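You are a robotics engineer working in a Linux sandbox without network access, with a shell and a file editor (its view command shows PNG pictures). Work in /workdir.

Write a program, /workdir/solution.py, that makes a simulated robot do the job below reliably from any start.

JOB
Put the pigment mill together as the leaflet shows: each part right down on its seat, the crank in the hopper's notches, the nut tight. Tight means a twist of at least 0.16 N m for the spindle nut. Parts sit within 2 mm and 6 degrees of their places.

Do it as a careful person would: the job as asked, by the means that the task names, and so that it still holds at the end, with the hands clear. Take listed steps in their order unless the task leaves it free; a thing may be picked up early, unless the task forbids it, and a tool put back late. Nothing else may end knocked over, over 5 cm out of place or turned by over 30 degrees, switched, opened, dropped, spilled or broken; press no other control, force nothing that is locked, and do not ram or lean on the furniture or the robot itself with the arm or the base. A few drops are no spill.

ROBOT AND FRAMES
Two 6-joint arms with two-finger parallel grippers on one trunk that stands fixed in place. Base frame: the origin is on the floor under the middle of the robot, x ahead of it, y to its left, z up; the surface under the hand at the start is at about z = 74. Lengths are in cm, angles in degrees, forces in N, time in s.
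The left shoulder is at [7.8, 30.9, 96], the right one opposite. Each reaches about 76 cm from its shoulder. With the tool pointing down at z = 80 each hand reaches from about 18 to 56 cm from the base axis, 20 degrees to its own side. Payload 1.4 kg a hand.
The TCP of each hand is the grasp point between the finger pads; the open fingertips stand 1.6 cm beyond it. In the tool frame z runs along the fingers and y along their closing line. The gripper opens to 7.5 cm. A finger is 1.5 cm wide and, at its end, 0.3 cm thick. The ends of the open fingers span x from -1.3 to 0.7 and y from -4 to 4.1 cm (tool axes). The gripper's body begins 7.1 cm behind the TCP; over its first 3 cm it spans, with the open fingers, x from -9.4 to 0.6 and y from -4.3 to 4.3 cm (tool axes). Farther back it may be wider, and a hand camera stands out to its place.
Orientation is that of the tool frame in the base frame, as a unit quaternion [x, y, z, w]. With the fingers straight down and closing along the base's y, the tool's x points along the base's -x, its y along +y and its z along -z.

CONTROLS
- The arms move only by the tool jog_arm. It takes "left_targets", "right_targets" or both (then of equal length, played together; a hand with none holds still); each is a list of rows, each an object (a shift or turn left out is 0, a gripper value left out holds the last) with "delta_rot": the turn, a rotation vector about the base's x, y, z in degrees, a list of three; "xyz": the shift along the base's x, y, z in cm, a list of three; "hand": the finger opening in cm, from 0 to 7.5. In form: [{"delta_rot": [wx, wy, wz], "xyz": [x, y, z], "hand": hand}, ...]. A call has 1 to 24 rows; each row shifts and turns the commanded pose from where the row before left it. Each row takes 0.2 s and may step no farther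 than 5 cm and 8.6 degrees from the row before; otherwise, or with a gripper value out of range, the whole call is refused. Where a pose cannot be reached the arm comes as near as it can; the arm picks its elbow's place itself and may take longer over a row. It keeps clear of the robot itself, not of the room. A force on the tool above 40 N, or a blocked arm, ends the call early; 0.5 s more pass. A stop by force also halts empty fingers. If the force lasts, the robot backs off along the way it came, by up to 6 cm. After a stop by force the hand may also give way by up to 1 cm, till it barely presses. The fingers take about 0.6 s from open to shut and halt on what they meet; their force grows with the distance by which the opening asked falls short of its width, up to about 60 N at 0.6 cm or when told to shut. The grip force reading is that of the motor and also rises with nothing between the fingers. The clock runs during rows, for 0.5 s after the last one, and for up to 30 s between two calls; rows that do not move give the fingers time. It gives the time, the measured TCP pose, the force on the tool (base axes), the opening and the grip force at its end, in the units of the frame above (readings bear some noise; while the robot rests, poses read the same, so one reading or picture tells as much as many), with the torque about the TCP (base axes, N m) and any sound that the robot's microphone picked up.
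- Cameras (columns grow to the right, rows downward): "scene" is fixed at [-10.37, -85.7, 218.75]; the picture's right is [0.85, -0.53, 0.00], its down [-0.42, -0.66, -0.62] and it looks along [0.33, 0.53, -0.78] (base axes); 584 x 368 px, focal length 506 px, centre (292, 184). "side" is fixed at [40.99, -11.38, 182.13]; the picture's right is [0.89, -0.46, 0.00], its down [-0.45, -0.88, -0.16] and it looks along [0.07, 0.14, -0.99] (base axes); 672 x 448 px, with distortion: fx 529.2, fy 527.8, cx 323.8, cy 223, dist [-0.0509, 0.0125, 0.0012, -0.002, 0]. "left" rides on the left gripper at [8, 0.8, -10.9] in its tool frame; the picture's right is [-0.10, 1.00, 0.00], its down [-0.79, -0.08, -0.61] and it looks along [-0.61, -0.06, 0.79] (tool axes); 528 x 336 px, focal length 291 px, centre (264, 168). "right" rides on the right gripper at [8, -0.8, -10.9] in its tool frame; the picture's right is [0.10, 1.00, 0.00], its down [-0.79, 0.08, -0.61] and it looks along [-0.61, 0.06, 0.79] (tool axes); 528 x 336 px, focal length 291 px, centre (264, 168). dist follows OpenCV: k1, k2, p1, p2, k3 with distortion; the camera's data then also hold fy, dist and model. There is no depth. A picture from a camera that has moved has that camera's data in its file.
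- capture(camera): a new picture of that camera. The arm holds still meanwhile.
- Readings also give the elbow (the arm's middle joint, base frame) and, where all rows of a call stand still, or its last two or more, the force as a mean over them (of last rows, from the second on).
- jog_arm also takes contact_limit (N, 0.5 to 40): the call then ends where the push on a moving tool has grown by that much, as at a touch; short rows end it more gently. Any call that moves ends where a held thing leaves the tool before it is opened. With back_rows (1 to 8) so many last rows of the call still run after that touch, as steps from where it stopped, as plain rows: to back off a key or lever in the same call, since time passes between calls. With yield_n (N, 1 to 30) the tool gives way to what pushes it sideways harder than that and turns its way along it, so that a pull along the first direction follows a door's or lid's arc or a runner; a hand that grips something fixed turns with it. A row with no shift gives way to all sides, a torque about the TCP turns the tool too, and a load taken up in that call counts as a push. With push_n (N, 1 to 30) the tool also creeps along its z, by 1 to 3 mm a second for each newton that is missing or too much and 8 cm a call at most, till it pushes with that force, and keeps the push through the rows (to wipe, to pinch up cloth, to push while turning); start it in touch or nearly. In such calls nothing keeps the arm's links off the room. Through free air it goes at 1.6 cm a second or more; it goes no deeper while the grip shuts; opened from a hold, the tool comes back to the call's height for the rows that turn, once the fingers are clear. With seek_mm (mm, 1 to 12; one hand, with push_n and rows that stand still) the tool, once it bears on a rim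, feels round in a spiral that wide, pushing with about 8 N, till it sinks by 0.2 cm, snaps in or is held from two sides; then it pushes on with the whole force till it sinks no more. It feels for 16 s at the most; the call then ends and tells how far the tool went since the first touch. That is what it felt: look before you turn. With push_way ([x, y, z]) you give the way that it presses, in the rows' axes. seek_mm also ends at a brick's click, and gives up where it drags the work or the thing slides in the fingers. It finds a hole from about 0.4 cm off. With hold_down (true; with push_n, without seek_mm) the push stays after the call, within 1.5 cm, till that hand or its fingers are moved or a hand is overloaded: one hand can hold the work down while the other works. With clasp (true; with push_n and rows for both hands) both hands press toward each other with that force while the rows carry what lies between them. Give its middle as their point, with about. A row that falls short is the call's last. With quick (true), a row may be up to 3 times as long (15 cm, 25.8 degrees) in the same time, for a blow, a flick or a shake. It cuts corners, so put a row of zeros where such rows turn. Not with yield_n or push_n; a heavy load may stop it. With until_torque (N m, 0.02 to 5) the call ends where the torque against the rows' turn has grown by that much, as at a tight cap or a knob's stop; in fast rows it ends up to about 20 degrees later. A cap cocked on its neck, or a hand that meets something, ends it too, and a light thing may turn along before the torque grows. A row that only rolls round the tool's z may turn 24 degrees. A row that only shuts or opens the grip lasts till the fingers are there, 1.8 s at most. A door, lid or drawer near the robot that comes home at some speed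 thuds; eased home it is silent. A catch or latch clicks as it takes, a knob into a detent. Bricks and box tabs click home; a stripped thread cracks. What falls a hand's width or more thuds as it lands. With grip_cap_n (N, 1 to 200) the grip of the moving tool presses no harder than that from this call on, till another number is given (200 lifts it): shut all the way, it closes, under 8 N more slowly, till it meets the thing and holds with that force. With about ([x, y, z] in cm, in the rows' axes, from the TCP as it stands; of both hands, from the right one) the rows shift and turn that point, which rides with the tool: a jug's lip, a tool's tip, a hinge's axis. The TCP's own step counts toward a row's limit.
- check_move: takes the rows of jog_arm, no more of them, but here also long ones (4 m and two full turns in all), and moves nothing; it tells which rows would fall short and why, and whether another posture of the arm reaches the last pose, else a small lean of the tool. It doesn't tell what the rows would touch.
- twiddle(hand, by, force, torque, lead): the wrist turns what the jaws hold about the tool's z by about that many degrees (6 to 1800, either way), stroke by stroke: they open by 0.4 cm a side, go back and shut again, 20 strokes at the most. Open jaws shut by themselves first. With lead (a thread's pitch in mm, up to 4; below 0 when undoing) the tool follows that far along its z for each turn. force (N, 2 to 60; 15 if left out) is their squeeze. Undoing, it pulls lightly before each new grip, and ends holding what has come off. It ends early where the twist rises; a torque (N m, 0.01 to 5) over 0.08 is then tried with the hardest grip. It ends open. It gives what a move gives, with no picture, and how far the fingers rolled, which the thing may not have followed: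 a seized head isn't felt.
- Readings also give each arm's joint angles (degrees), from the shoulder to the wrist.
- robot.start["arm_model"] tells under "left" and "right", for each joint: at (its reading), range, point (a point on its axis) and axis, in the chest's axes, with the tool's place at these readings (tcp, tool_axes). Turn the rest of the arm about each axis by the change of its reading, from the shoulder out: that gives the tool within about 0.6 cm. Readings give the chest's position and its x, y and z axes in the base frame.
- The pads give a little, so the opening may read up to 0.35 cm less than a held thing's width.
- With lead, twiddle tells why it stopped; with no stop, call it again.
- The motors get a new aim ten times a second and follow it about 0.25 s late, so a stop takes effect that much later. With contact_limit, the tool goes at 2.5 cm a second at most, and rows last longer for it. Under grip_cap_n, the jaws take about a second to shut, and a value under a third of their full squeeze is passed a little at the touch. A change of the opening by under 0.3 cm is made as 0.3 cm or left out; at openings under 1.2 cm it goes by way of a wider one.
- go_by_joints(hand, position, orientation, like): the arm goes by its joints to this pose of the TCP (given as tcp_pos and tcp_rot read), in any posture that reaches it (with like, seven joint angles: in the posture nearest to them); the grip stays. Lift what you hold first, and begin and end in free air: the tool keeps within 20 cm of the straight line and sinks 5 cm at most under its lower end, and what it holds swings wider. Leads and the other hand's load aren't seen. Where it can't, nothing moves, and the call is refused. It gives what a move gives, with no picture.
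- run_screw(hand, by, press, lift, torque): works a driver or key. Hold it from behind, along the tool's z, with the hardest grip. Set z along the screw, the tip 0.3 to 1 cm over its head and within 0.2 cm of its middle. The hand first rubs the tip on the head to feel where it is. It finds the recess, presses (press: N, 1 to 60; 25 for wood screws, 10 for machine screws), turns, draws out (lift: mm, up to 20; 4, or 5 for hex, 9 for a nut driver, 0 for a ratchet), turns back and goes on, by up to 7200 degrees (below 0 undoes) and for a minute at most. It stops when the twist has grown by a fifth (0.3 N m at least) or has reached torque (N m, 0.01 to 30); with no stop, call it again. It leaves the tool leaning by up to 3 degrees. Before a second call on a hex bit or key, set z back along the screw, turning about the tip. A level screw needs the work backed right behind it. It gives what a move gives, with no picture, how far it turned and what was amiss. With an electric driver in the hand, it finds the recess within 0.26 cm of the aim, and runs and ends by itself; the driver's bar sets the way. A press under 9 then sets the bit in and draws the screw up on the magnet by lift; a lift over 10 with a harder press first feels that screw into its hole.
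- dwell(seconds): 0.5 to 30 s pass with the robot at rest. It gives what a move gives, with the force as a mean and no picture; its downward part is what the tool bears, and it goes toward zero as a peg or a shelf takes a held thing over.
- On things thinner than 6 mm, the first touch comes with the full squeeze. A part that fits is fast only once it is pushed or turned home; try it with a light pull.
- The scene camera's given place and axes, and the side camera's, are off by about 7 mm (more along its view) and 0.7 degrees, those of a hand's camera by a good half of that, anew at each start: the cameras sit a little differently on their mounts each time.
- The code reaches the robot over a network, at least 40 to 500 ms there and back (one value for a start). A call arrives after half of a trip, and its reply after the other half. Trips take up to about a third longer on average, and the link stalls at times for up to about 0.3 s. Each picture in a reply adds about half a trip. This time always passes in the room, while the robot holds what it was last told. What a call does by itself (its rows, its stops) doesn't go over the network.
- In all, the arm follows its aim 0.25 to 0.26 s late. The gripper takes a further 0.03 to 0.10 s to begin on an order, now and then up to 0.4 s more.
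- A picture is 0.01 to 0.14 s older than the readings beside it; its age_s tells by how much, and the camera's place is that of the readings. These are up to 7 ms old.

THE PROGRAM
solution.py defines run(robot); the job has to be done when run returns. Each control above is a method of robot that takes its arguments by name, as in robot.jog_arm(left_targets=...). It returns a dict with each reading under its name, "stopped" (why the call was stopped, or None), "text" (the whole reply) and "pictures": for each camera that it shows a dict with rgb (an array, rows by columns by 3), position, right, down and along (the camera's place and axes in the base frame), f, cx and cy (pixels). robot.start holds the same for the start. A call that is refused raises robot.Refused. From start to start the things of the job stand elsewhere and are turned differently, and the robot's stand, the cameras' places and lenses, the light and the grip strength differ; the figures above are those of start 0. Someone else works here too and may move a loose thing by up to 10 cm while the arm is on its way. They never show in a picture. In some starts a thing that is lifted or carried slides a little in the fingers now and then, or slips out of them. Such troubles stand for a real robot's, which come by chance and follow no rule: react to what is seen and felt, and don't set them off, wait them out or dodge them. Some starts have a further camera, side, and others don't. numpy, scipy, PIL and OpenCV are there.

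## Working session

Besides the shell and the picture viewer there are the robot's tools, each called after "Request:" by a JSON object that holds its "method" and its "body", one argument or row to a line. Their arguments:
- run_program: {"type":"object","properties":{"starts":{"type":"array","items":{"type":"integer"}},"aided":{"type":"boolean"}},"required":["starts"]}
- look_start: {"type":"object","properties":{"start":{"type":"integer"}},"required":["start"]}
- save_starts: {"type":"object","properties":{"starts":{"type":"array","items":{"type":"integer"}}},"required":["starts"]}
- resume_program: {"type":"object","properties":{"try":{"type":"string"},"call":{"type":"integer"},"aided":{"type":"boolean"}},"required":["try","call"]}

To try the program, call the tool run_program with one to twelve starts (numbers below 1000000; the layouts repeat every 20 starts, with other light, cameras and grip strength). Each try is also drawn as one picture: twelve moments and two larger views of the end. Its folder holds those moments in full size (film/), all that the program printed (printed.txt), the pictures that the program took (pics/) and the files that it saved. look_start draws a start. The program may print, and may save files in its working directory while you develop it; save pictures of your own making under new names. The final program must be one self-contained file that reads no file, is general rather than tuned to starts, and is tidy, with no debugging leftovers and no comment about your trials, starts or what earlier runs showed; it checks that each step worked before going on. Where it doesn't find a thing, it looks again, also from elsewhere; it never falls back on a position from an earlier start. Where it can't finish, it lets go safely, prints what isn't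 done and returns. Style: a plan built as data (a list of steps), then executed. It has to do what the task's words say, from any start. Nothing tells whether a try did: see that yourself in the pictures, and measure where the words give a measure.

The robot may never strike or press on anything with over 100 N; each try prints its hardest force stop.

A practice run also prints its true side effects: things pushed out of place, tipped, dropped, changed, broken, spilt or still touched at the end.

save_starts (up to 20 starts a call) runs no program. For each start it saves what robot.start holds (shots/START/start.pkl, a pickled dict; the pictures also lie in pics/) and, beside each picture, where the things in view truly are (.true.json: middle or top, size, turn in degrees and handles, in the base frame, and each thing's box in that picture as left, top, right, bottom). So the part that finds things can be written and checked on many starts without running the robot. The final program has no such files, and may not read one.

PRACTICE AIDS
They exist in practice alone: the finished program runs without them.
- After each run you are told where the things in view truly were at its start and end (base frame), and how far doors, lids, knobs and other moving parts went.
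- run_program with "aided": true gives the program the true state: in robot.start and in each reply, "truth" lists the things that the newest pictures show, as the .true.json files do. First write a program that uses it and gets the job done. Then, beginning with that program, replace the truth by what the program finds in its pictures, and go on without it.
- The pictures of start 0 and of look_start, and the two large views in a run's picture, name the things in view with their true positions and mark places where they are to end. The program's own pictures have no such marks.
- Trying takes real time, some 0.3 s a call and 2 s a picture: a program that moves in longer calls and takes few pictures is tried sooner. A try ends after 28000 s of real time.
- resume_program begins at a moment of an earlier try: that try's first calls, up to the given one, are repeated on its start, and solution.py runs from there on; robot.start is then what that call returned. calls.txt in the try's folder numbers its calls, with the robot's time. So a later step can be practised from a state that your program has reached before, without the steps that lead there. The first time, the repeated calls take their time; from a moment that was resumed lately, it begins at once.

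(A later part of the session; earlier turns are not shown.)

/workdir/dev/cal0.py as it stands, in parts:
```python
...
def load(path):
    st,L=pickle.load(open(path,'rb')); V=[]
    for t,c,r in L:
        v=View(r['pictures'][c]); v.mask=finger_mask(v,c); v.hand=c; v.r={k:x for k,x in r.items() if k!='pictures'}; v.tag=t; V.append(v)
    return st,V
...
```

View /workdir/start0/pics/000_side.png

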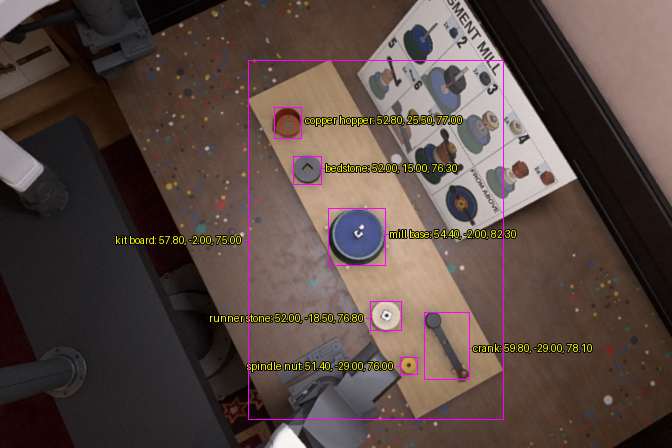

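```bash
cd /workdir; cat runs/010_start0/printed.txt | cut -c1-250 | head -120; sed -n '/^def run/,$p' runs/010_start0/solution.py
```

```text
[ 337  315.2] push hd 33.5 nut [ 0.02  0.06 13.17] F [-0.9  0.1  8.6] T [-0.04  0.15  0.01] w 3.1
[ 338  316.0] push hd 33.6 nut [ 0.    0.08 13.13] F [-0.5  0.9  9.6] T [-0.05  0.14 -0.03] w 3.1
[ 339  316.0] 0 right pushed mill 0.64 beds 0.22? runn 0.71 copp 0.49 cran 0.65 spin 0.67
[ 340  316.0] 1 left pushed mill 0.55 beds 0.45 runn 0.53 copp 0.53 cran 0.58 spin 0.36
[ 340  316.0]    spindle nut rel [ 0.03  0.01 13.2 ] yaw 29.6 (mill 2.6) tilt [0.09 0.29] sd [0.02 0.02 0.02 8.14] TRUE [54.4, -2.0, 89.3] yaw -60.0 tilt 0 foot 88.5 F [-0.5  0.9  9.6] w 3.1
[ 341  318.1]   turn hd 14.4 nut [-0.07  0.13 13.18] F [-7.1 -5.4  4.6] T [0.  0.1 0.1] w 3.1
[ 342  319.5]   turn hd -5.8 nut [-0.05 -0.05 13.18] F [-6.9 -3.7  4.2] T [0.08 0.   0.07] w 3.1
[ 345  324.3] 2 left open mill 0.58 beds 0.48 runn 0.53 copp 0.54 cran 0.59 spin 0.49
[ 346  324.3] 3 right open mill 0.54 runn 0.59 copp 0.48 cran 0.51 spin 0.61
[ 346  324.3]    spindle nut rel [ 0.07  0.09 13.23] yaw -11.6 (mill 2.6) tilt [ 0.49 -0.57] sd [0.02 0.03 0.02 7.89] TRUE [54.5, -2.0, 89.3] yaw -99.0 tilt 0 foot 88.5 F [-6.6 -2.3 -0.4] w 4.6
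       TRUE [54.4, -2.5, 88.9] yaw -83.0 tilt 0 foot 86.9 TRUE [54.5, -2.0, 82.3] yaw -90.0 tilt 0 foot 75.3
[ 350  328.4] at hd 68.1 nut [ 0.07  0.09 13.23] F [ 0.3 -1.3 -2.7] T [0.01 0.   0.06] w 4.6
[ 351  330.8] shut hd 67.6 nut [ 0.07  0.09 13.23] F [-3.2  0.5 -0.4] T [ 0.07 -0.07  0.04] w 3.08
[ 352  331.6] push hd 67.5 nut [ 0.07  0.05 13.18] F [ 0.3  1.9 -0.4] T [0.02 0.03 0.04] w 3.08
[ 353  333.0]   turn hd 49.1 nut [ 0.12  0.1  13.21] F [3.5 1.7 2.6] T [ 0.02 -0.07  0.13] w 3.08
[ 354  334.4]   turn hd 28.5 nut [ 0.14  0.02 13.18] F [-2.7 -1.7  2.3] T [0.14 0.05 0.06] w 3.08
[ 355  335.8]   turn hd 8.1 nut [ 0.1  -0.12 13.15] F [-6.8 -5.8  1. ] T [0.18 0.07 0.07] w 3.08
[ 356  337.2]   turn hd -11.9 nut [ 0.01 -0.38 13.07] F [-6.3 -5.4  2. ] T [0.09 0.04 0.09] w 3.08
[ 359  342.0] 4 left open mill 0.53 beds 0.52 runn 0.51 copp 0.48 cran 0.56 spin 0.52
[ 360  342.0] 5 right open mill 0.58 beds 0.29? runn 0.65 copp 0.51 cran 0.51 spin 0.67
[ 360  342.0]    spindle nut rel [-0.01 -0.13 13.23] yaw -92.6 (mill 2.5) tilt [ 0.   -0.18] sd [0.09 0.03 0.03 5.34] TRUE [54.5, -2.0, 89.3] yaw -178.0 tilt 0 foot 88.5 F [-6.2 -2.  -0.8] w 4.58
       TRUE [54.5, -2.5, 88.9] yaw -83.0 tilt 0 foot 86.9 TRUE [54.5, -2.0, 82.3] yaw -90.0 tilt 0 foot 75.3
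[ 363  345.2] at hd 68.3 nut [-0.01 -0.13 13.23] F [-3.  -1.1 -1.1] T [0.04 0.03 0.08] w 4.58
[ 364  347.4] shut hd 68.1 nut [-0.01 -0.13 13.23] F [6.2 2.8 0.4] T [0.   0.15 0.04] w 3.12
[ 365  348.2] push hd 68.1 nut [-0.01 -0.12 13.2 ] F [ 0.6  0.1 -0.3] T [0.05 0.07 0.06] w 3.12
[ 366  349.6]   turn hd 49.4 nut [-0.02  0.01 13.28] F [5.4 2.6 0.6] T [-0.06  0.09  0.04] w 3.12
[ 367  351.0]   turn hd 29.4 nut [-0.02 -0.04 13.26] F [-0.5  0.3  1. ] T [ 0.09 -0.07  0.11] w 3.12
[ 368  352.4]   turn hd 9.0 nut [-0.1  -0.09 13.21] F [-6.5 -4.9  1.4] T [ 0.1  -0.01  0.08] w 3.12
[ 369  354.0]   turn hd -11.6 nut [-0.15 -0.3  13.13] F [-6.7 -5.8  2.8] T [-0.04  0.01  0.06] w 3.12
[ 372  358.8] 6 left open mill 0.52 beds 0.50 runn 0.47 copp 0.50 cran 0.59 spin 0.49
[ 373  358.8] 7 right open mill 0.62 beds 0.23? runn 0.60 copp 0.50 cran 0.53 spin 0.62
[ 373  358.8]    spindle nut rel [ 0.06  0.07 13.18] yaw -171.7 (mill 2.5) tilt [ 0.38 -0.28] sd [0.02 0.03 0.01 5.47] TRUE [54.5, -2.0, 89.2] yaw 103.0 tilt 0 foot 88.5 F [-5.7 -2.  -0.6] w 4.62
       TRUE [54.5, -2.5, 88.9] yaw -83.0 tilt 0 foot 86.9 TRUE [54.5, -2.0, 82.3] yaw -90.0 tilt 0 foot 75.3
[ 377  363.1] at hd 67.9 nut [ 0.06  0.07 13.18] F [ 1.6 -0.1 -1.9] T [-0.01  0.01  0.04] w 4.62
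[ 378  365.3] shut hd 67.6 nut [ 0.06  0.07 13.18] F [-7.7 -2.1  0.2] T [ 0.1  -0.03  0.02] w 3.12
[ 379  366.1] push hd 67.7 nut [ 0.06  0.07 13.13] F [4.4 2.  3.5] T [-0.03  0.16  0.06] w 3.12
[ 380  367.5]   turn hd 48.7 nut [ 0.11  0.11 13.19] F [6.5 2.5 0.6] T [-0.07  0.07  0.09] w 3.12
[ 381  368.9]   turn hd 28.7 nut [ 0.12  0.05 13.22] F [5.1 2.5 2.1] T [0.03 0.15 0.09] w 3.12
[ 382  370.2]   turn hd 8.5 nut [ 0.04 -0.05 13.17] F [-5.3 -4.9  0.4] T [0.06 0.09 0.1 ] w 3.12
[ 383  371.6]   turn hd -11.4 nut [-0.04 -0.21 13.1 ] F [-5.5 -4.9 -0.5] T [-0.08  0.03  0.06] w 3.12
[ 386  376.6] 8 left open mill 0.59 beds 0.50 runn 0.60 copp 0.49 cran 0.59 spin 0.53
[ 387  376.6] 9 right open mill 0.62 beds 0.30? runn 0.68 copp 0.49 cran 0.53 spin 0.62
[ 387  376.6]    spindle nut rel [ 0.05  0.05 13.15] yaw 109.2 (mill 2.5) tilt [ 0.27 -0.47] sd [0.03 0.02 0.01 5.67] TRUE [54.5, -2.0, 89.2] yaw 24.0 tilt 0 foot 88.5 F [-6.8 -2.4 -0.5] w 4.62
       TRUE [54.5, -2.5, 88.9] yaw -83.0 tilt 0 foot 86.9 TRUE [54.5, -2.0, 82.3] yaw -90.0 tilt 0 foot 75.3
[ 391  380.6] at hd 68.4 nut [ 0.05  0.05 13.15] F [6.5 2.9 0.2] T [0.01 0.05 0.04] w 4.62
[ 392  382.9] shut hd 68.0 nut [ 0.05  0.05 13.15] F [4.2 2.4 0.3] T [0.08 0.   0.05] w 3.08
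[ 393  383.7] push hd 68.1 nut [ 0.02  0.12 13.12] F [6.1 2.1 2. ] T [0.   0.16 0.08] w 3.08
[ 394  385.1]   turn hd 49.2 nut [-0.01  0.19 13.16] F [4.7 0.8 2. ] T [-0.05  0.08  0.08] w 3.08
[ 395  386.5]   turn hd 29.0 nut [-0.01  0.13 13.18] F [-5.5 -4.  -4.4] T [ 0.05 -0.02  0.08] w 3.08
[ 396  387.9]   turn hd 9.0 nut [-0.08  0.01 13.16] F [-6.  -6.  -0.2] T [0.05 0.04 0.07] w 3.08
[ 397  389.3]   turn hd -10.3 nut [-0.17 -0.05 13.17] F [-6.2 -6.3 -0.7] T [-0.04  0.04  0.09] w 3.08
[ 400  393.9] 10 left open mill 0.60 beds 0.55 runn 0.55 copp 0.55 cran 0.50 spin 0.49
[ 401  393.9] 11 right open mill 0.50 runn 0.59 copp 0.48 cran 0.53 spin 0.58
[ 401  393.9]    spindle nut rel [-0.02 -0.11 13.14] yaw 30.8 (mill 2.5) tilt [-0.64 -0.3 ] sd [0.03 0.03 0.02 5.87] TRUE [54.5, -2.0, 89.2] yaw -55.0 tilt 0 foot 88.4 F [-6.4 -3.  -1. ] w 4.6
       TRUE [54.5, -2.5, 88.9] yaw -83.0 tilt 0 foot 86.9 TRUE [54.5, -2.0, 82.3] yaw -90.0 tilt 0 foot 75.3
[ 405  398.1] at hd 67.8 nut [-0.02 -0.11 13.14] F [ 0.1  0.3 -0.9] T [0.03 0.05 0.07] w 4.6
[ 406  400.3] shut hd 67.7 nut [-0.02 -0.11 13.14] F [-7.1 -1.   0.2] T [ 0.09 -0.08  0.04] w 3.15
[ 407  401.1] push hd 67.6 nut [-0.06 -0.12 13.08] F [4.  2.7 3.4] T [-0.03  0.13  0.04] w 3.15
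[ 408  402.4]   turn hd 48.8 nut [-0.04  0.02 13.15] F [4.2 2.2 3. ] T [0.01 0.01 0.06] w 3.15
[ 409  403.8]   turn hd 28.8 nut [-0.   -0.08 13.19] F [-4.5 -2.5 -0.2] T [ 0.01 -0.06  0.07] w 3.15
[ 410  405.2]   turn hd 8.2 nut [-0.09 -0.12 13.15] F [-6.7 -4.8  0. ] T [ 0.15 -0.01  0.08] w 3.15
[ 411  406.6]   turn hd -11.2 nut [-0.16 -0.31 13.12] F [-6.1 -3.9  1.7] T [0.   0.09 0.1 ] w 3.15
[ 414  411.6] 12 left open mill 0.54 beds 0.53 runn 0.54 copp 0.53 cran 0.51 spin 0.49
[ 415  411.6] 13 right open mill 0.59 beds 0.12? runn 0.63 copp 0.49 cran 0.55 spin 0.65
[ 415  411.6]    spindle nut rel [ 0.01 -0.01 13.1 ] yaw -46.9 (mill 2.5) tilt [ 0.03 -0.07] sd [0.04 0.07 0.03 9.13] TRUE [54.5, -2.0, 89.1] yaw -134.0 tilt 0 foot 88.4 F [-6.3 -2.4 -1.4] w 4.64
       TRUE [54.5, -2.5, 88.9] yaw -83.0 tilt 0 foot 86.9 TRUE [54.5, -2.0, 82.3] yaw -90.0 tilt 0 foot 75.3
[ 419  415.7] at hd 67.9 nut [ 0.01 -0.01 13.1 ] F [ 3.7  2.  -1.2] T [-0.03  0.05  0.07] w 4.64
[ 420  417.9] shut hd 67.8 nut [ 0.01 -0.01 13.1 ] F [-5.7 -1.4  0.1] T [ 0.07 -0.08  0.07] w 3.1
[ 421  418.6] push hd 67.6 nut [ 0.01 -0.01 13.  ] F [2.9 1.8 5.1] T [-0.12  0.02  0.02] w 3.1
[ 422  420.0]   turn hd 49.0 nut [ 0.06  0.08 13.11] F [4.7 2.3 1.5] T [-0.09  0.    0.1 ] w 3.08
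[ 423  421.4]   turn hd 29.1 nut [ 0.07  0.1  13.16] F [-1.8 -0.7 -3.1] T [-0.05 -0.03  0.04] w 3.08
[ 424  422.8]   turn hd 8.7 nut [ 0.06 -0.   13.09] F [-5.9 -4.7  0.4] T [ 0.06 -0.02  0.07] w 3.08
[ 425  424.2]   turn hd -10.4 nut [ 0.   -0.23 13.06] F [-6.6 -4.9  0.3] T [0.01 0.02 0.1 ] w 3.08
[ 428  429.0] 14 left open mill 0.54 beds 0.51 runn 0.52 copp 0.52 cran 0.50 spin 0.51
[ 429  429.0] 15 right open mill 0.61 beds 0.22? runn 0.58 copp 0.51 cran 0.56 spin 0.64
[ 429  429.0]    spindle nut rel [ 0.07  0.04 13.08] yaw -125.2 (mill 2.5) tilt [-0.26 -0.48] sd [0.03 0.02 0.01 9.24] TRUE [54.5, -2.0, 89.1] yaw 152.0 tilt 0 foot 88.4 F [-6.1 -1.6 -1.2] w 4.58
       TRUE [54.5, -2.5, 88.9] yaw -82.0 tilt 0 foot 86.9 TRUE [54.5, -2.0, 82.3] yaw -90.0 tilt 0 foot 75.3
[ 433  433.0] at hd 68.0 nut [ 0.07  0.04 13.08] F [ 4.5  1.7 -0.1] T [0.   0.03 0.09] w 4.58
[ 434  435.2] shut hd 67.9 nut [ 0.07  0.04 13.08] F [-0.6 -0.6  0. ] T [ 0.12 -0.04  0.06] w 3.12
[ 435  436.0] push hd 67.9 nut [ 0.02  0.08 13.06] F [6.2 1.2 2.1] T [0.04 0.15 0.06] w 3.12
[ 436  437.4]   turn hd 48.9 nut [ 0.06  0.17 13.11] F [ 2.5 -0.2  2.7] T [-0.07 -0.07  0.08] w 3.12
[ 437  438.9]   turn hd 28.7 nut [ 0.07  0.07 13.15] F [-1.2  0.  -0.3] T [0.06 0.01 0.08] w 3.12
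[ 438  440.2]   turn hd 8.5 nut [ 0.02 -0.05 13.11] F [-7.1 -5.8  0. ] T [0.1  0.02 0.09] w 3.12
[ 439  441.6]   turn hd -10.5 nut [-0.02 -0.24 13.12] F [-5.9 -5.4 -0.8] T [0.   0.06 0.09] w 3.12
[ 442  446.4] 16 left open mill 0.52 beds 0.49 runn 0.49 copp 0.51 cran 0.39 spin 0.44
[ 443  446.4] 17 right open mill 0.60 runn 0.62 copp 0.50 cran 0.50 spin 0.57
[ 443  446.4]    spindle nut rel [ 0.09  0.09 13.03] yaw 156.1 (mill 2.5) tilt [-0.29 -0.21] sd [0.02 0.03 0.02 9.36] TRUE [54.5, -2.0, 89.1] yaw 73.0 tilt 0 foot 88.3 F [-6.9 -2.3 -1.1] w 4.62
       TRUE [54.5, -2.5, 88.9] yaw -82.0 tilt 0 foot 86.9 TRUE [54.5, -2.0, 82.3] yaw -90.0 tilt 0 foot 75.3
[ 447  450.6] at hd 68.1 nut [ 0.09  0.09 13.03] F [6.3 2.1 0.3] T [ 0.07  0.03 -0.01] w 4.62
[ 448  452.8] shut hd 68.0 nut [ 0.09  0.09 13.03] F [-3.2  0.1 -0.5] T [0.1  0.   0.04] w 3.15
[ 449  453.6] push hd 68.1 nut [ 0.09  0.11 13.06] F [7.3 2.4 0. ] T [0.   0.26 0.03] w 3.15
[ 449  453.6] SAVED nut8
def run(robot):
    job = load_state(Spy(robot))
    L, R = job.hands
    f = FITTINGS[4]; nut = job.part(NUT); mill = job.mill
    def rep(tag):
        say(tag, 'hd', round(yaw_of(R.pose() @ inv(pose(R=tool_axes(0, 40)))), 1), 'nut', job.on_mill(nut)[:3, 3], 'F', R.arm.force, 'T', R.arm.torque, 'w', R.arm.opening)
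    def G(hd, z):
        return job.grasp_pose(f, hd, 40, mill.pose() @ upright((0, 0, z)))
    for i in range(2):
        R.step_to(raised(R.pose(), -0.15)); rep('push')
    job.observe(R, f, 'pushed')
    hd = yaw_of(R.pose() @ inv(pose(R=tool_axes(0, 40))))
    z = job.on_mill(nut)[2, 3]
    for k in range(8):
        T0 = R.pose(); M = mill.pose()
        while hd > -5:
            R.glide([M @ upright((0, 0, 0), -a) @ inv(M) @ R.pose() for a in (5, 10, 15, 20)]); hd -= 20; rep('  turn')
        nut.hand_over(mill, (0.05, 0.05, 0.3, 1, 1, 1))
        R.grip(4.6)
        hd0, hd = hd, 68
        R.glide([G(a, z) for a in np.linspace(hd0, hd, 15)[1:]])
        job.look(L, nut, tag='open'); job.look(R, nut, tag='open'); debug_rel(job, nut, R); print('      ', truth_of('crank'), truth_of('mill base'))
        z = job.on_mill(nut)[2, 3]
        R.move(G(hd, z), 0.1, TIP, tries=4); rep('at')
        R.grip(0, 15); nut.hand_over(R.arm, (0.05, 0.05, 0.05, 1, 1, 1)); rep('shut')
        R.step_to(raised(R.pose(), -0.15)); rep('push')
    save_state(job, 'nut8')
```

```bash
cd /workdir; cat runs/011_start0/printed.txt | cut -c1-250 | head -120
```

```text
[{'name': 'spindle nut', 'centre': [54.5, -2.0, 89.1], 'size': [3.2, 3.2, 1.5], 'yaw': 73.0, 'tilt': 0, 'foot_top_z': [88.3, 89.8]}]
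[ 458  467.9] turned hd -6.2 nut [ 0.11  0.12 13.09] F [-7.6 -4.8  2.3] T [-0.07  0.03  0.06] w 3.12 15.3 [(-13.0, 88.3)] [(-82.0, 86.9)] [(-90.0, 75.3)]
[ 461  470.2] 0 right open mill 0.72 runn 0.53 copp 0.44 cran 0.65 spin 0.67
[ 461  470.2]    z 13.00125580408519 seat 12.37506949817453
[ 465  480.9] turned hd -7.5 nut [ 0.04  0.01 13.  ] F [-6.4 -4.9  1.3] T [ 0.04 -0.02  0.05] w 3.12 9.0 [(-87.0, 88.3)] [(-82.0, 86.9)] [(-90.0, 75.3)]
[ 472  493.6] turned hd -6.2 nut [ 0.04  0.01 13.  ] F [-5.4 -5.3  1. ] T [-0.14  0.01  0.08] w 3.08 16.2 [(-172.0, 88.3)] [(-82.0, 86.9)] [(-90.0, 75.3)]
[ 478  505.8] turned hd -6.8 nut [ 0.04  0.01 13.  ] F [-6.7 -5.7  2.4] T [-0.06 -0.02  0.06] w 3.12 12.0 [(101.0, 88.2)] [(-81.0, 86.9)] [(-90.0, 75.3)]
[ 481  508.1] 1 right open mill 0.74 beds 0.34? runn 0.63 copp 0.46 cran 0.64 spin 0.70
[ 481  508.1]    z 12.912272782338789 seat 12.374215960304019
[ 485  518.4] turned hd -5.7 nut [ 0.06 -0.02 12.91] F [-6.6 -4.   1.4] T [-0.07  0.02  0.07] w 3.12 16.3 [(16.0, 88.2)] [(-78.0, 86.9)] [(-90.0, 75.3)]
[ 492  532.0] turned hd -6.3 nut [ 0.06 -0.02 12.91] F [-4.4 -2.5  1.7] T [-0.22  0.06  0.2 ] w 3.19 11.5 [(-66.0, 88.2)] [(-113.0, 86.9)] [(-90.0, 75.3)]
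[ 499  545.5] turned hd -7.1 nut [ 0.06 -0.02 12.91] F [-3.1 -4.  -0.4] T [-0.15  0.02  0.1 ] w 3.17 12.6 [(-153.0, 88.1)] [(-113.0, 86.9)] [(-90.0, 75.3)]
[ 502  547.7] 2 right open mill 0.67 beds 0.35 runn 0.61 copp 0.37 cran 0.17! spin 0.68
[ 502  547.7]    z 12.82416759340012 seat 12.373777669606275
[ 507  559.2] turned hd -6.9 nut [ 0.07 -0.02 12.82] F [-4.8 -4.4  0. ] T [ 0.   -0.03  0.1 ] w 3.12 11.5 [(122.0, 88.1)] [(-112.0, 86.9)] [(-90.0, 75.3)]
[ 514  571.9] turned hd -6.3 nut [ 0.07 -0.02 12.82] F [-3.1 -1.7  0.6] T [-0.16  0.02  0.1 ] w 3.08 14.5 [(37.0, 88.1)] [(-112.0, 86.9)] [(-90.0, 75.3)]
[ 521  585.0] turned hd -7.3 nut [ 0.07 -0.02 12.82] F [-5.7 -4.   2.2] T [-0.08  0.04  0.07] w 3.08 12.9 [(-52.0, 88.0)] [(-112.0, 86.9)] [(-90.0, 75.3)]
[ 524  587.1] 3 right open mill 0.71 beds 0.41 runn 0.60 copp 0.36 cran 0.15! spin 0.67
[ 524  587.1]    z 12.728999063660083 seat 12.373591313619377
[ 529  598.2] turned hd -6.5 nut [ 0.07 -0.03 12.73] F [-6.2 -4.4  3.5] T [-0.08  0.04  0.07] w 3.08 15.9 [(-140.0, 88.0)] [(-110.0, 86.9)] [(-90.0, 75.3)]
[ 536  611.7] turned hd -6.1 nut [ 0.07 -0.03 12.73] F [-6.2 -4.1  1.9] T [-0.1   0.05  0.1 ] w 3.1 15.6 [(132.0, 88.0)] [(-110.0, 86.9)] [(-90.0, 75.3)]
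[ 543  624.5] turned hd -6.0 nut [ 0.07 -0.03 12.73] F [-5.5 -4.8  1.6] T [0.   0.05 0.15] w 3.15 9.6 [(46.0, 88.0)] [(-115.0, 86.9)] [(-90.0, 75.3)]
[ 546  626.6] 4 right open mill 0.71 beds 0.38 runn 0.60 copp 0.27! cran 0.18! spin 0.65
[ 546  626.6]    z 12.632682074434967 seat 12.373414435263404
[ 551  638.1] turned hd -8.3 nut [ 0.07 -0.03 12.63] F [-1.8  0.5  5.8] T [-0.04  0.06  0.07] w 3.15 11.4 [(-44.0, 87.9)] [(-112.0, 86.9)] [(-90.0, 75.3)]
[ 558  652.3] turned hd -7.4 nut [ 0.07 -0.03 12.63] F [-4.  -4.5 -0.1] T [-0.03  0.05  0.14] w 3.1 9.9 [(-116.0, 87.9)] [(-124.0, 86.9)] [(-90.0, 75.3)]
[ 565  665.4] turned hd -6.8 nut [ 0.07 -0.03 12.63] F [-0.3 -0.6  2.6] T [-0.26  0.04  0.2 ] w 3.08 15.8 [(158.0, 87.9)] [(-131.0, 86.9)] [(-90.0, 75.3)]
[ 568  667.6] 5 right open mill 0.69 beds 0.40 runn 0.28! copp 0.37 cran 0.15! spin 0.67
[ 568  667.6]    z 12.548859713921289 seat 12.3730018125484
[ 573  678.6] turned hd -6.1 nut [ 0.06 -0.05 12.55] F [-6.  -2.8  3.9] T [-0.13  0.05  0.08] w 3.08 15.6 [(70.0, 87.8)] [(-131.0, 86.9)] [(-90.0, 75.3)]
[ 576  680.9] 6 right open mill 0.67 beds 0.37 runn 0.49 copp 0.36 cran 0.13! spin 0.66
[ 576  680.9]    z 12.54252105716661 seat 12.37257824127787
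[ 581  692.0] turned hd -7.3 nut [ 0.04 -0.06 12.54] F [-5.9 -4.3  2.2] T [-0.04  0.    0.07] w 3.08 15.7 [(-18.0, 87.8)] [(-131.0, 86.9)] [(-90.0, 75.3)]
[ 584  694.1] 7 right open mill 0.60 beds 0.31? runn 0.56 copp 0.34! cran 0.17! spin 0.66
[ 584  694.1]    z 12.521033971648379 seat 12.372750970529188
[ 589  707.3] turned hd -5.8 nut [ 0.04 -0.06 12.52] F [-1.8 -5.4  0.5] T [0.03 0.01 0.25] w 3.08 11.4 [(-51.0, 87.8)] [(-131.0, 86.9)] [(-90.0, 75.3)]
[ 592  709.3] 8 right open mill 0.65 beds 0.44 runn 0.44 copp 0.40 cran 0.12! spin 0.67
[ 592  709.3]    z 12.493654717137474 seat 12.372135286096443
   STOPPED stopped in row 4 (right hand): the torque grew by the amount asked; the commanded pose is now the measured one
[ 597  718.9] turned hd 62.8 nut [ 0.04 -0.05 12.49] F [-4.3 -1.5  1.2] T [ 0.07  0.12 -0.16] w 3.15 13.2 [(-63.0, 87.8)] [(-134.0, 86.9)] [(-93.0, 75.3)]
[{'name': 'spindle nut', 'centre': [54.4, -2.1, 88.5], 'size': [3.2, 3.2, 1.5], 'yaw': -63.0, 'tilt': 0, 'foot_top_z': [87.8, 89.3]}]
[ 598  725.3] open hd 63.0 nut [ 0.04 -0.05 12.49] F [-0.1 -0.4 -0.2] T [0.   0.03 0.  ] w 4.64 0.2 [(-63.0, 87.8)] [(-134.0, 86.9)] [(-93.0, 75.3)]
[ 600  728.7] 9 right open mill 0.70 beds 0.38 runn 0.38 copp 0.22! cran 0.17! spin 0.58
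[ 601  728.7] 10 left open mill 0.28! beds 0.27! runn 0.20! copp 0.16! cran 0.13! spin 0.53
[ 601  728.7]    z 12.508212341413852 seat 12.372187430658505
[ 602  730.3] SAVED snug
[ 603  732.5] shut 8 hd 59.9 nut [-0.08  0.03 12.51] F [-0.1  0.4 -0.1] T [ 0.07 -0.08  0.06] w 3.17 6.7 [(-63.0, 87.8)] [(-134.0, 86.9)] [(-93.0, 75.3)]
[ 604  733.5]   step hd 58.2 nut [-0.08  0.03 12.51] F [ 6.2  2.2 -0.5] T [-0.01  0.1   0.18] w 3.17 7.6 [(-63.0, 87.8)] [(-134.0, 86.9)] [(-93.0, 75.3)]
[ 605  734.3]   step hd 56.5 nut [-0.08  0.03 12.51] F [ 7.   1.9 -2.1] T [0.03 0.09 0.17] w 3.17 7.4 [(-63.0, 87.8)] [(-134.0, 86.9)] [(-94.0, 75.3)]
[ 606  735.1]   step hd 54.6 nut [-0.08  0.03 12.51] F [5.1 0.8 0.4] T [0.02 0.02 0.17] w 3.17 7.3 [(-63.0, 87.8)] [(-134.0, 86.9)] [(-94.0, 75.3)]
[ 607  735.9]   step hd 52.6 nut [-0.08  0.03 12.51] F [ 7.9  3.3 -0.5] T [0.01 0.08 0.13] w 3.17 7.1 [(-63.0, 87.8)] [(-134.0, 86.9)] [(-94.0, 75.3)]
[ 608  736.6]   step hd 50.7 nut [-0.08  0.03 12.51] F [ 7.3  2.9 -0.6] T [-0.01  0.07  0.09] w 3.17 6.8 [(-63.0, 87.8)] [(-134.0, 86.9)] [(-94.0, 75.3)]
[ 609  737.4]   step hd 48.5 nut [-0.08  0.03 12.51] F [ 7.1  3.  -0.8] T [-0.03  0.08  0.1 ] w 3.15 5.6 [(-63.0, 87.8)] [(-134.0, 86.9)] [(-94.0, 75.3)]
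[ 610  738.2]   step hd 46.3 nut [-0.08  0.03 12.51] F [ 7.3  2.8 -1.5] T [0.   0.11 0.07] w 3.15 5.6 [(-63.0, 87.8)] [(-134.0, 86.9)] [(-94.0, 75.3)]
[ 611  739.0]   step hd 44.2 nut [-0.08  0.03 12.51] F [ 6.8  3.3 -1.7] T [-0.01  0.11  0.08] w 3.12 4.8 [(-63.0, 87.8)] [(-134.0, 86.9)] [(-94.0, 75.3)]
[ 612  740.3]   step hd 42.0 nut [-0.08  0.03 12.51] F [ 7.4  2.5 -0.6] T [-0.04  0.05  0.14] w 3.1 7.2 [(-63.0, 87.8)] [(-134.0, 86.9)] [(-94.0, 75.3)]
[ 613  741.1]   step hd 40.0 nut [-0.08  0.03 12.51] F [ 6.   2.3 -0.5] T [-0.03  0.09  0.19] w 3.1 7.3 [(-63.0, 87.8)] [(-134.0, 86.9)] [(-94.0, 75.3)]
[ 614  742.2] shut 15 hd 39.8 nut [-0.08  0.03 12.51] F [ 0.6 -0.9 -3.2] T [ 0.03 -0.01  0.22] w 3.08 16.2 [(-63.0, 87.8)] [(-134.0, 86.9)] [(-94.0, 75.3)]
[ 615  743.0]   step hd 38.5 nut [-0.08  0.03 12.51] F [ 6.8  1.3 -0.8] T [0.05 0.21 0.32] w 3.08 16.3 [(-63.0, 87.8)] [(-134.0, 86.9)] [(-94.0, 75.3)]
[ 616  743.8]   step hd 36.6 nut [-0.08  0.03 12.51] F [ 4.3  0.4 -0.9] T [0.06 0.16 0.37] w 3.1 17.7 [(-63.0, 87.8)] [(-134.0, 86.9)] [(-94.0, 75.3)]
[ 617  744.6]   step hd 34.4 nut [-0.08  0.03 12.51] F [ 2.4 -1.4 -1.3] T [0.03 0.13 0.32] w 3.12 18.6 [(-63.0, 87.8)] [(-134.0, 86.9)] [(-94.0, 75.3)]
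[ 618  745.5]   step hd 31.6 nut [-0.08  0.03 12.51] F [-1.9 -3.  -4.3] T [0.08 0.05 0.28] w 3.15 17.4 [(-64.0, 87.8)] [(-134.0, 86.9)] [(-94.0, 75.3)]
[ 619  746.3]   step hd 29.4 nut [-0.08  0.03 12.51] F [-1.6 -3.5  0.3] T [0.02 0.06 0.27] w 3.15 19.0 [(-64.0, 87.8)] [(-134.0, 86.9)] [(-94.0, 75.3)]
[ 620  747.1]   step hd 26.6 nut [-0.08  0.03 12.51] F [-2.1 -5.2 -0.4] T [0.07 0.04 0.22] w 3.15 18.8 [(-64.0, 87.8)] [(-134.0, 86.9)] [(-94.0, 75.3)]
[ 621  747.9]   step hd 24.4 nut [-0.08  0.03 12.51] F [-1.8 -4.3  0. ] T [0.08 0.05 0.21] w 3.15 19.3 [(-64.0, 87.8)] [(-134.0, 86.9)] [(-94.0, 75.3)]
[ 622  748.7]   step hd 22.1 nut [-0.08  0.03 12.51] F [ 0.7 -1.7  0.3] T [0.02 0.01 0.18] w 3.15 17.8 [(-64.0, 87.8)] [(-134.0, 86.9)] [(-94.0, 75.3)]
[ 623  749.5]   step hd 19.3 nut [-0.08  0.03 12.51] F [-4.  -4.2  1. ] T [0.05 0.01 0.14] w 3.12 17.1 [(-64.0, 87.8)] [(-134.0, 86.9)] [(-94.0, 75.3)]
[ 624  750.2]   step hd 16.5 nut [-0.08  0.03 12.51] F [-3.2 -4.3  0. ] T [0.09 0.03 0.12] w 3.1 15.3 [(-64.0, 87.8)] [(-134.0, 86.9)] [(-94.0, 75.3)]
[ 625  751.4] shut 30 hd 16.0 nut [-0.08  0.03 12.51] F [-3.2 -4.9  0. ] T [0.12 0.03 0.09] w 3.08 28.8 [(-64.0, 87.8)] [(-134.0, 86.9)] [(-94.0, 75.3)]
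[ 626  752.2]   step hd 14.2 nut [-0.08  0.03 12.51] F [-4.  -6.  -0.8] T [0.21 0.09 0.31] w 3.08 28.4 [(-64.0, 87.8)] [(-134.0, 86.9)] [(-94.0, 75.3)]
[ 627  753.0]   step hd 12.3 nut [-0.08  0.03 12.51] F [-2.6 -5.5  0.1] T [0.23 0.15 0.3 ] w 3.06 27.8 [(-64.0, 87.8)] [(-134.0, 86.9)] [(-94.0, 75.3)]
[ 628  753.8]   step hd 10.5 nut [-0.08  0.03 12.51] F [-1.7 -5.7 -0.5] T [0.23 0.05 0.42] w 3.06 27.8 [(-64.0, 87.8)] [(-135.0, 86.9)] [(-94.0, 75.3)]
[ 629  754.6]   step hd 8.7 nut [-0.08  0.03 12.51] F [-2.2 -8.1 -0.6] T [0.34 0.13 0.46] w 3.08 28.5 [(-65.0, 87.8)] [(-135.0, 86.9)] [(-95.0, 75.3)]
[ 630  755.4]   step hd 7.0 nut [-0.08  0.03 12.51] F [-1.5 -6.8 -0.3] T [0.32 0.1  0.59] w 3.08 29.1 [(-65.0, 87.8)] [(-136.0, 86.9)] [(-95.0, 75.3)]
[ 631  756.1]   step hd 4.8 nut [-0.08  0.03 12.51] F [-3.2 -6.5  0.4] T [0.27 0.12 0.52] w 3.1 31.0 [(-65.0, 87.8)] [(-136.0, 86.9)] [(-95.0, 75.3)]
[ 632  756.9]   step hd 2.5 nut [-0.08  0.03 12.51] F [-2.8 -6.7 -0.2] T [0.23 0.09 0.5 ] w 3.12 32.4 [(-65.0, 87.8)] [(-136.0, 86.9)] [(-95.0, 75.3)]
[ 633  757.7]   step hd 2.2 nut [-0.08  0.03 12.51] F [-2.1 -6.7 -0.8] T [0.2  0.12 0.52] w 3.12 32.4 [(-65.0, 87.8)] [(-136.0, 86.9)] [(-95.0, 75.3)]
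[ 634  758.5]   step hd 2.2 nut [-0.08  0.03 12.51] F [-2.6 -6.3 -0.2] T [0.16 0.1  0.49] w 3.12 32.4 [(-65.0, 87.8)] [(-136.0, 86.9)] [(-95.0, 75.3)]
[ 635  759.3]   step hd 2.2 nut [-0.08  0.03 12.51] F [-2.6 -5.8  0.3] T [0.18 0.1  0.42] w 3.12 32.3 [(-65.0, 87.8)] [(-136.0, 86.9)] [(-95.0, 75.3)]
[ 636  760.5] shut 60 hd 2.1 nut [-0.08  0.03 12.51] F [ 0.2 -4.1  0. ] T [0.13 0.1  0.41] w 3.1 59.5 [(-65.0, 87.8)] [(-136.0, 86.9)] [(-95.0, 75.3)]
[ 637  761.3]   step hd 2.2 nut [-0.08  0.03 12.51] F [-0.8 -3.7  1. ] T [0.16 0.12 0.43] w 3.1 58.5 [(-65.0, 87.8)] [(-136.0, 86.9)] [(-95.0, 75.3)]
[ 638  762.1]   step hd 2.2 nut [-0.08  0.03 12.51] F [-1.1 -4.  -0.1] T [0.16 0.09 0.42] w 3.1 59.3 [(-65.0, 87.8)] [(-136.0, 86.9)] [(-95.0, 75.3)]
[ 639  762.8]   step hd 2.2 nut [-0.08  0.03 12.51] F [-0.2 -2.9  0.8] T [0.18 0.09 0.42] w 3.1 58.2 [(-65.0, 87.8)] [(-136.0, 86.9)] [(-95.0, 75.3)]
[ 640  763.6]   step hd 2.2 nut [-0.08  0.03 12.51] F [-0.1 -3.6  1.2] T [0.2  0.1  0.41] w 3.1 58.8 [(-65.0, 87.8)] [(-136.0, 86.9)] [(-95.0, 75.3)]
[ 641  764.4]   step hd 2.0 nut [-0.08  0.03 12.51] F [ 0.2 -2.9  0.4] T [0.14 0.1  0.41] w 3.1 59.2 [(-65.0, 87.8)] [(-136.0, 86.9)] [(-95.0, 75.3)]
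[ 642  765.2]   step hd 2.0 nut [-0.08  0.03 12.51] F [ 0.  -2.9  1.6] T [0.15 0.06 0.4 ] w 3.1 58.7 [(-65.0, 87.8)] [(-136.0, 86.9)] [(-95.0, 75.3)]
[ 643  766.0]   step hd 2.0 nut [-0.08  0.03 12.51] F [ 0.4 -3.8  1.3] T [0.14 0.11 0.39] w 3.1 58.8 [(-65.0, 87.8)] [(-136.0, 86.9)] [(-95.0, 75.3)]
[ 644  766.8]   step hd 1.9 nut [-0.08  0.03 12.51] F [ 0.1 -3.1  0.8] T [0.14 0.12 0.37] w 3.1 59.1 [(-65.0, 87.8)] [(-136.0, 86.9)] [(-95.0, 75.3)]
[ 645  767.5]   step hd 1.9 nut [-0.08  0.03 12.51] F [ 0.5 -2.9  1. ] T [0.17 0.07 0.38] w 3.1 59.4 [(-65.0, 87.8)] [(-136.0, 86.9)] [(-95.0, 75.3)]
[ 646  768.3]   step hd 1.9 nut [-0.08  0.03 12.51] F [-0.7 -3.6  0.4] T [0.14 0.08 0.39] w 3.1 59.1 [(-65.0, 87.8)] [(-136.0, 86.9)] [(-95.0, 75.3)]
```

```bash
cd /workdir; sed -n '452,475p;586,602p' runs/011_start0/calls.txt | cut -c1-200; sed -n '345,362p' runs/010_start0/calls.txt | cut -c1-200; python3 -c "
import pickle;s=pickle.load(open('shots/0/start.pkl','rb'));print(s['arm_model']['right']['range'], s['arm_model']['left']['range'])"
```

```text
452 457.8 s jog_arm
453 458.5 s jog_arm
454 459.3 s jog_arm
455 460.1 s jog_arm
456 460.9 s jog_arm
457 463.1 s jog_arm
458 467.9 s jog_arm
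459 469.4 s jog_arm
460 470.2 s jog_arm
461 470.3 s capture
462 474.4 s jog_arm
463 475.3 s jog_arm
464 477.4 s jog_arm
465 480.9 s jog_arm
466 482.2 s jog_arm
467 483.1 s jog_arm
468 486.7 s jog_arm
469 487.4 s jog_arm
470 488.2 s jog_arm
471 490.4 s jog_arm
472 493.6 s jog_arm
473 495.0 s jog_arm
474 495.8 s jog_arm
475 499.5 s jog_arm
586 698.9 s jog_arm
587 699.8 s jog_arm
588 702.0 s jog_arm
589 707.3 s jog_arm
590 708.5 s jog_arm
591 709.3 s jog_arm
592 709.4 s capture
593 713.3 s jog_arm
594 714.1 s jog_arm
595 715.0 s jog_arm
596 717.2 s jog_arm
597 718.9 s jog_arm
598 725.3 s jog_arm
599 728.7 s jog_arm
600 728.8 s capture
601 729.2 s capture
602 730.3 s jog_arm
345 324.4 s capture
346 324.9 s capture
347 326.0 s jog_arm
348 326.8 s jog_arm
349 327.6 s jog_arm
350 328.4 s jog_arm
351 330.8 s jog_arm
352 331.6 s jog_arm
353 333.0 s jog_arm
354 334.4 s jog_arm
355 335.8 s jog_arm
356 337.2 s jog_arm
357 338.6 s jog_arm
358 342.0 s jog_arm
359 342.1 s capture
360 342.5 s capture
361 343.7 s jog_arm
362 344.5 s jog_arm
[[-148.0, 173.0], [-88.0, 118.0], [0.0, 0.0], [2.0, 175.0], [-88.0, 88.0], [2.0, 178.0], [-118.0, 118.0]] [[-148.0, 173.0], [-88.0, 118.0], [0.0, 0.0], [2.0, 175.0], [-88.0, 88.0], [2.0, 178.0], [-118.0, 118.0]]
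```

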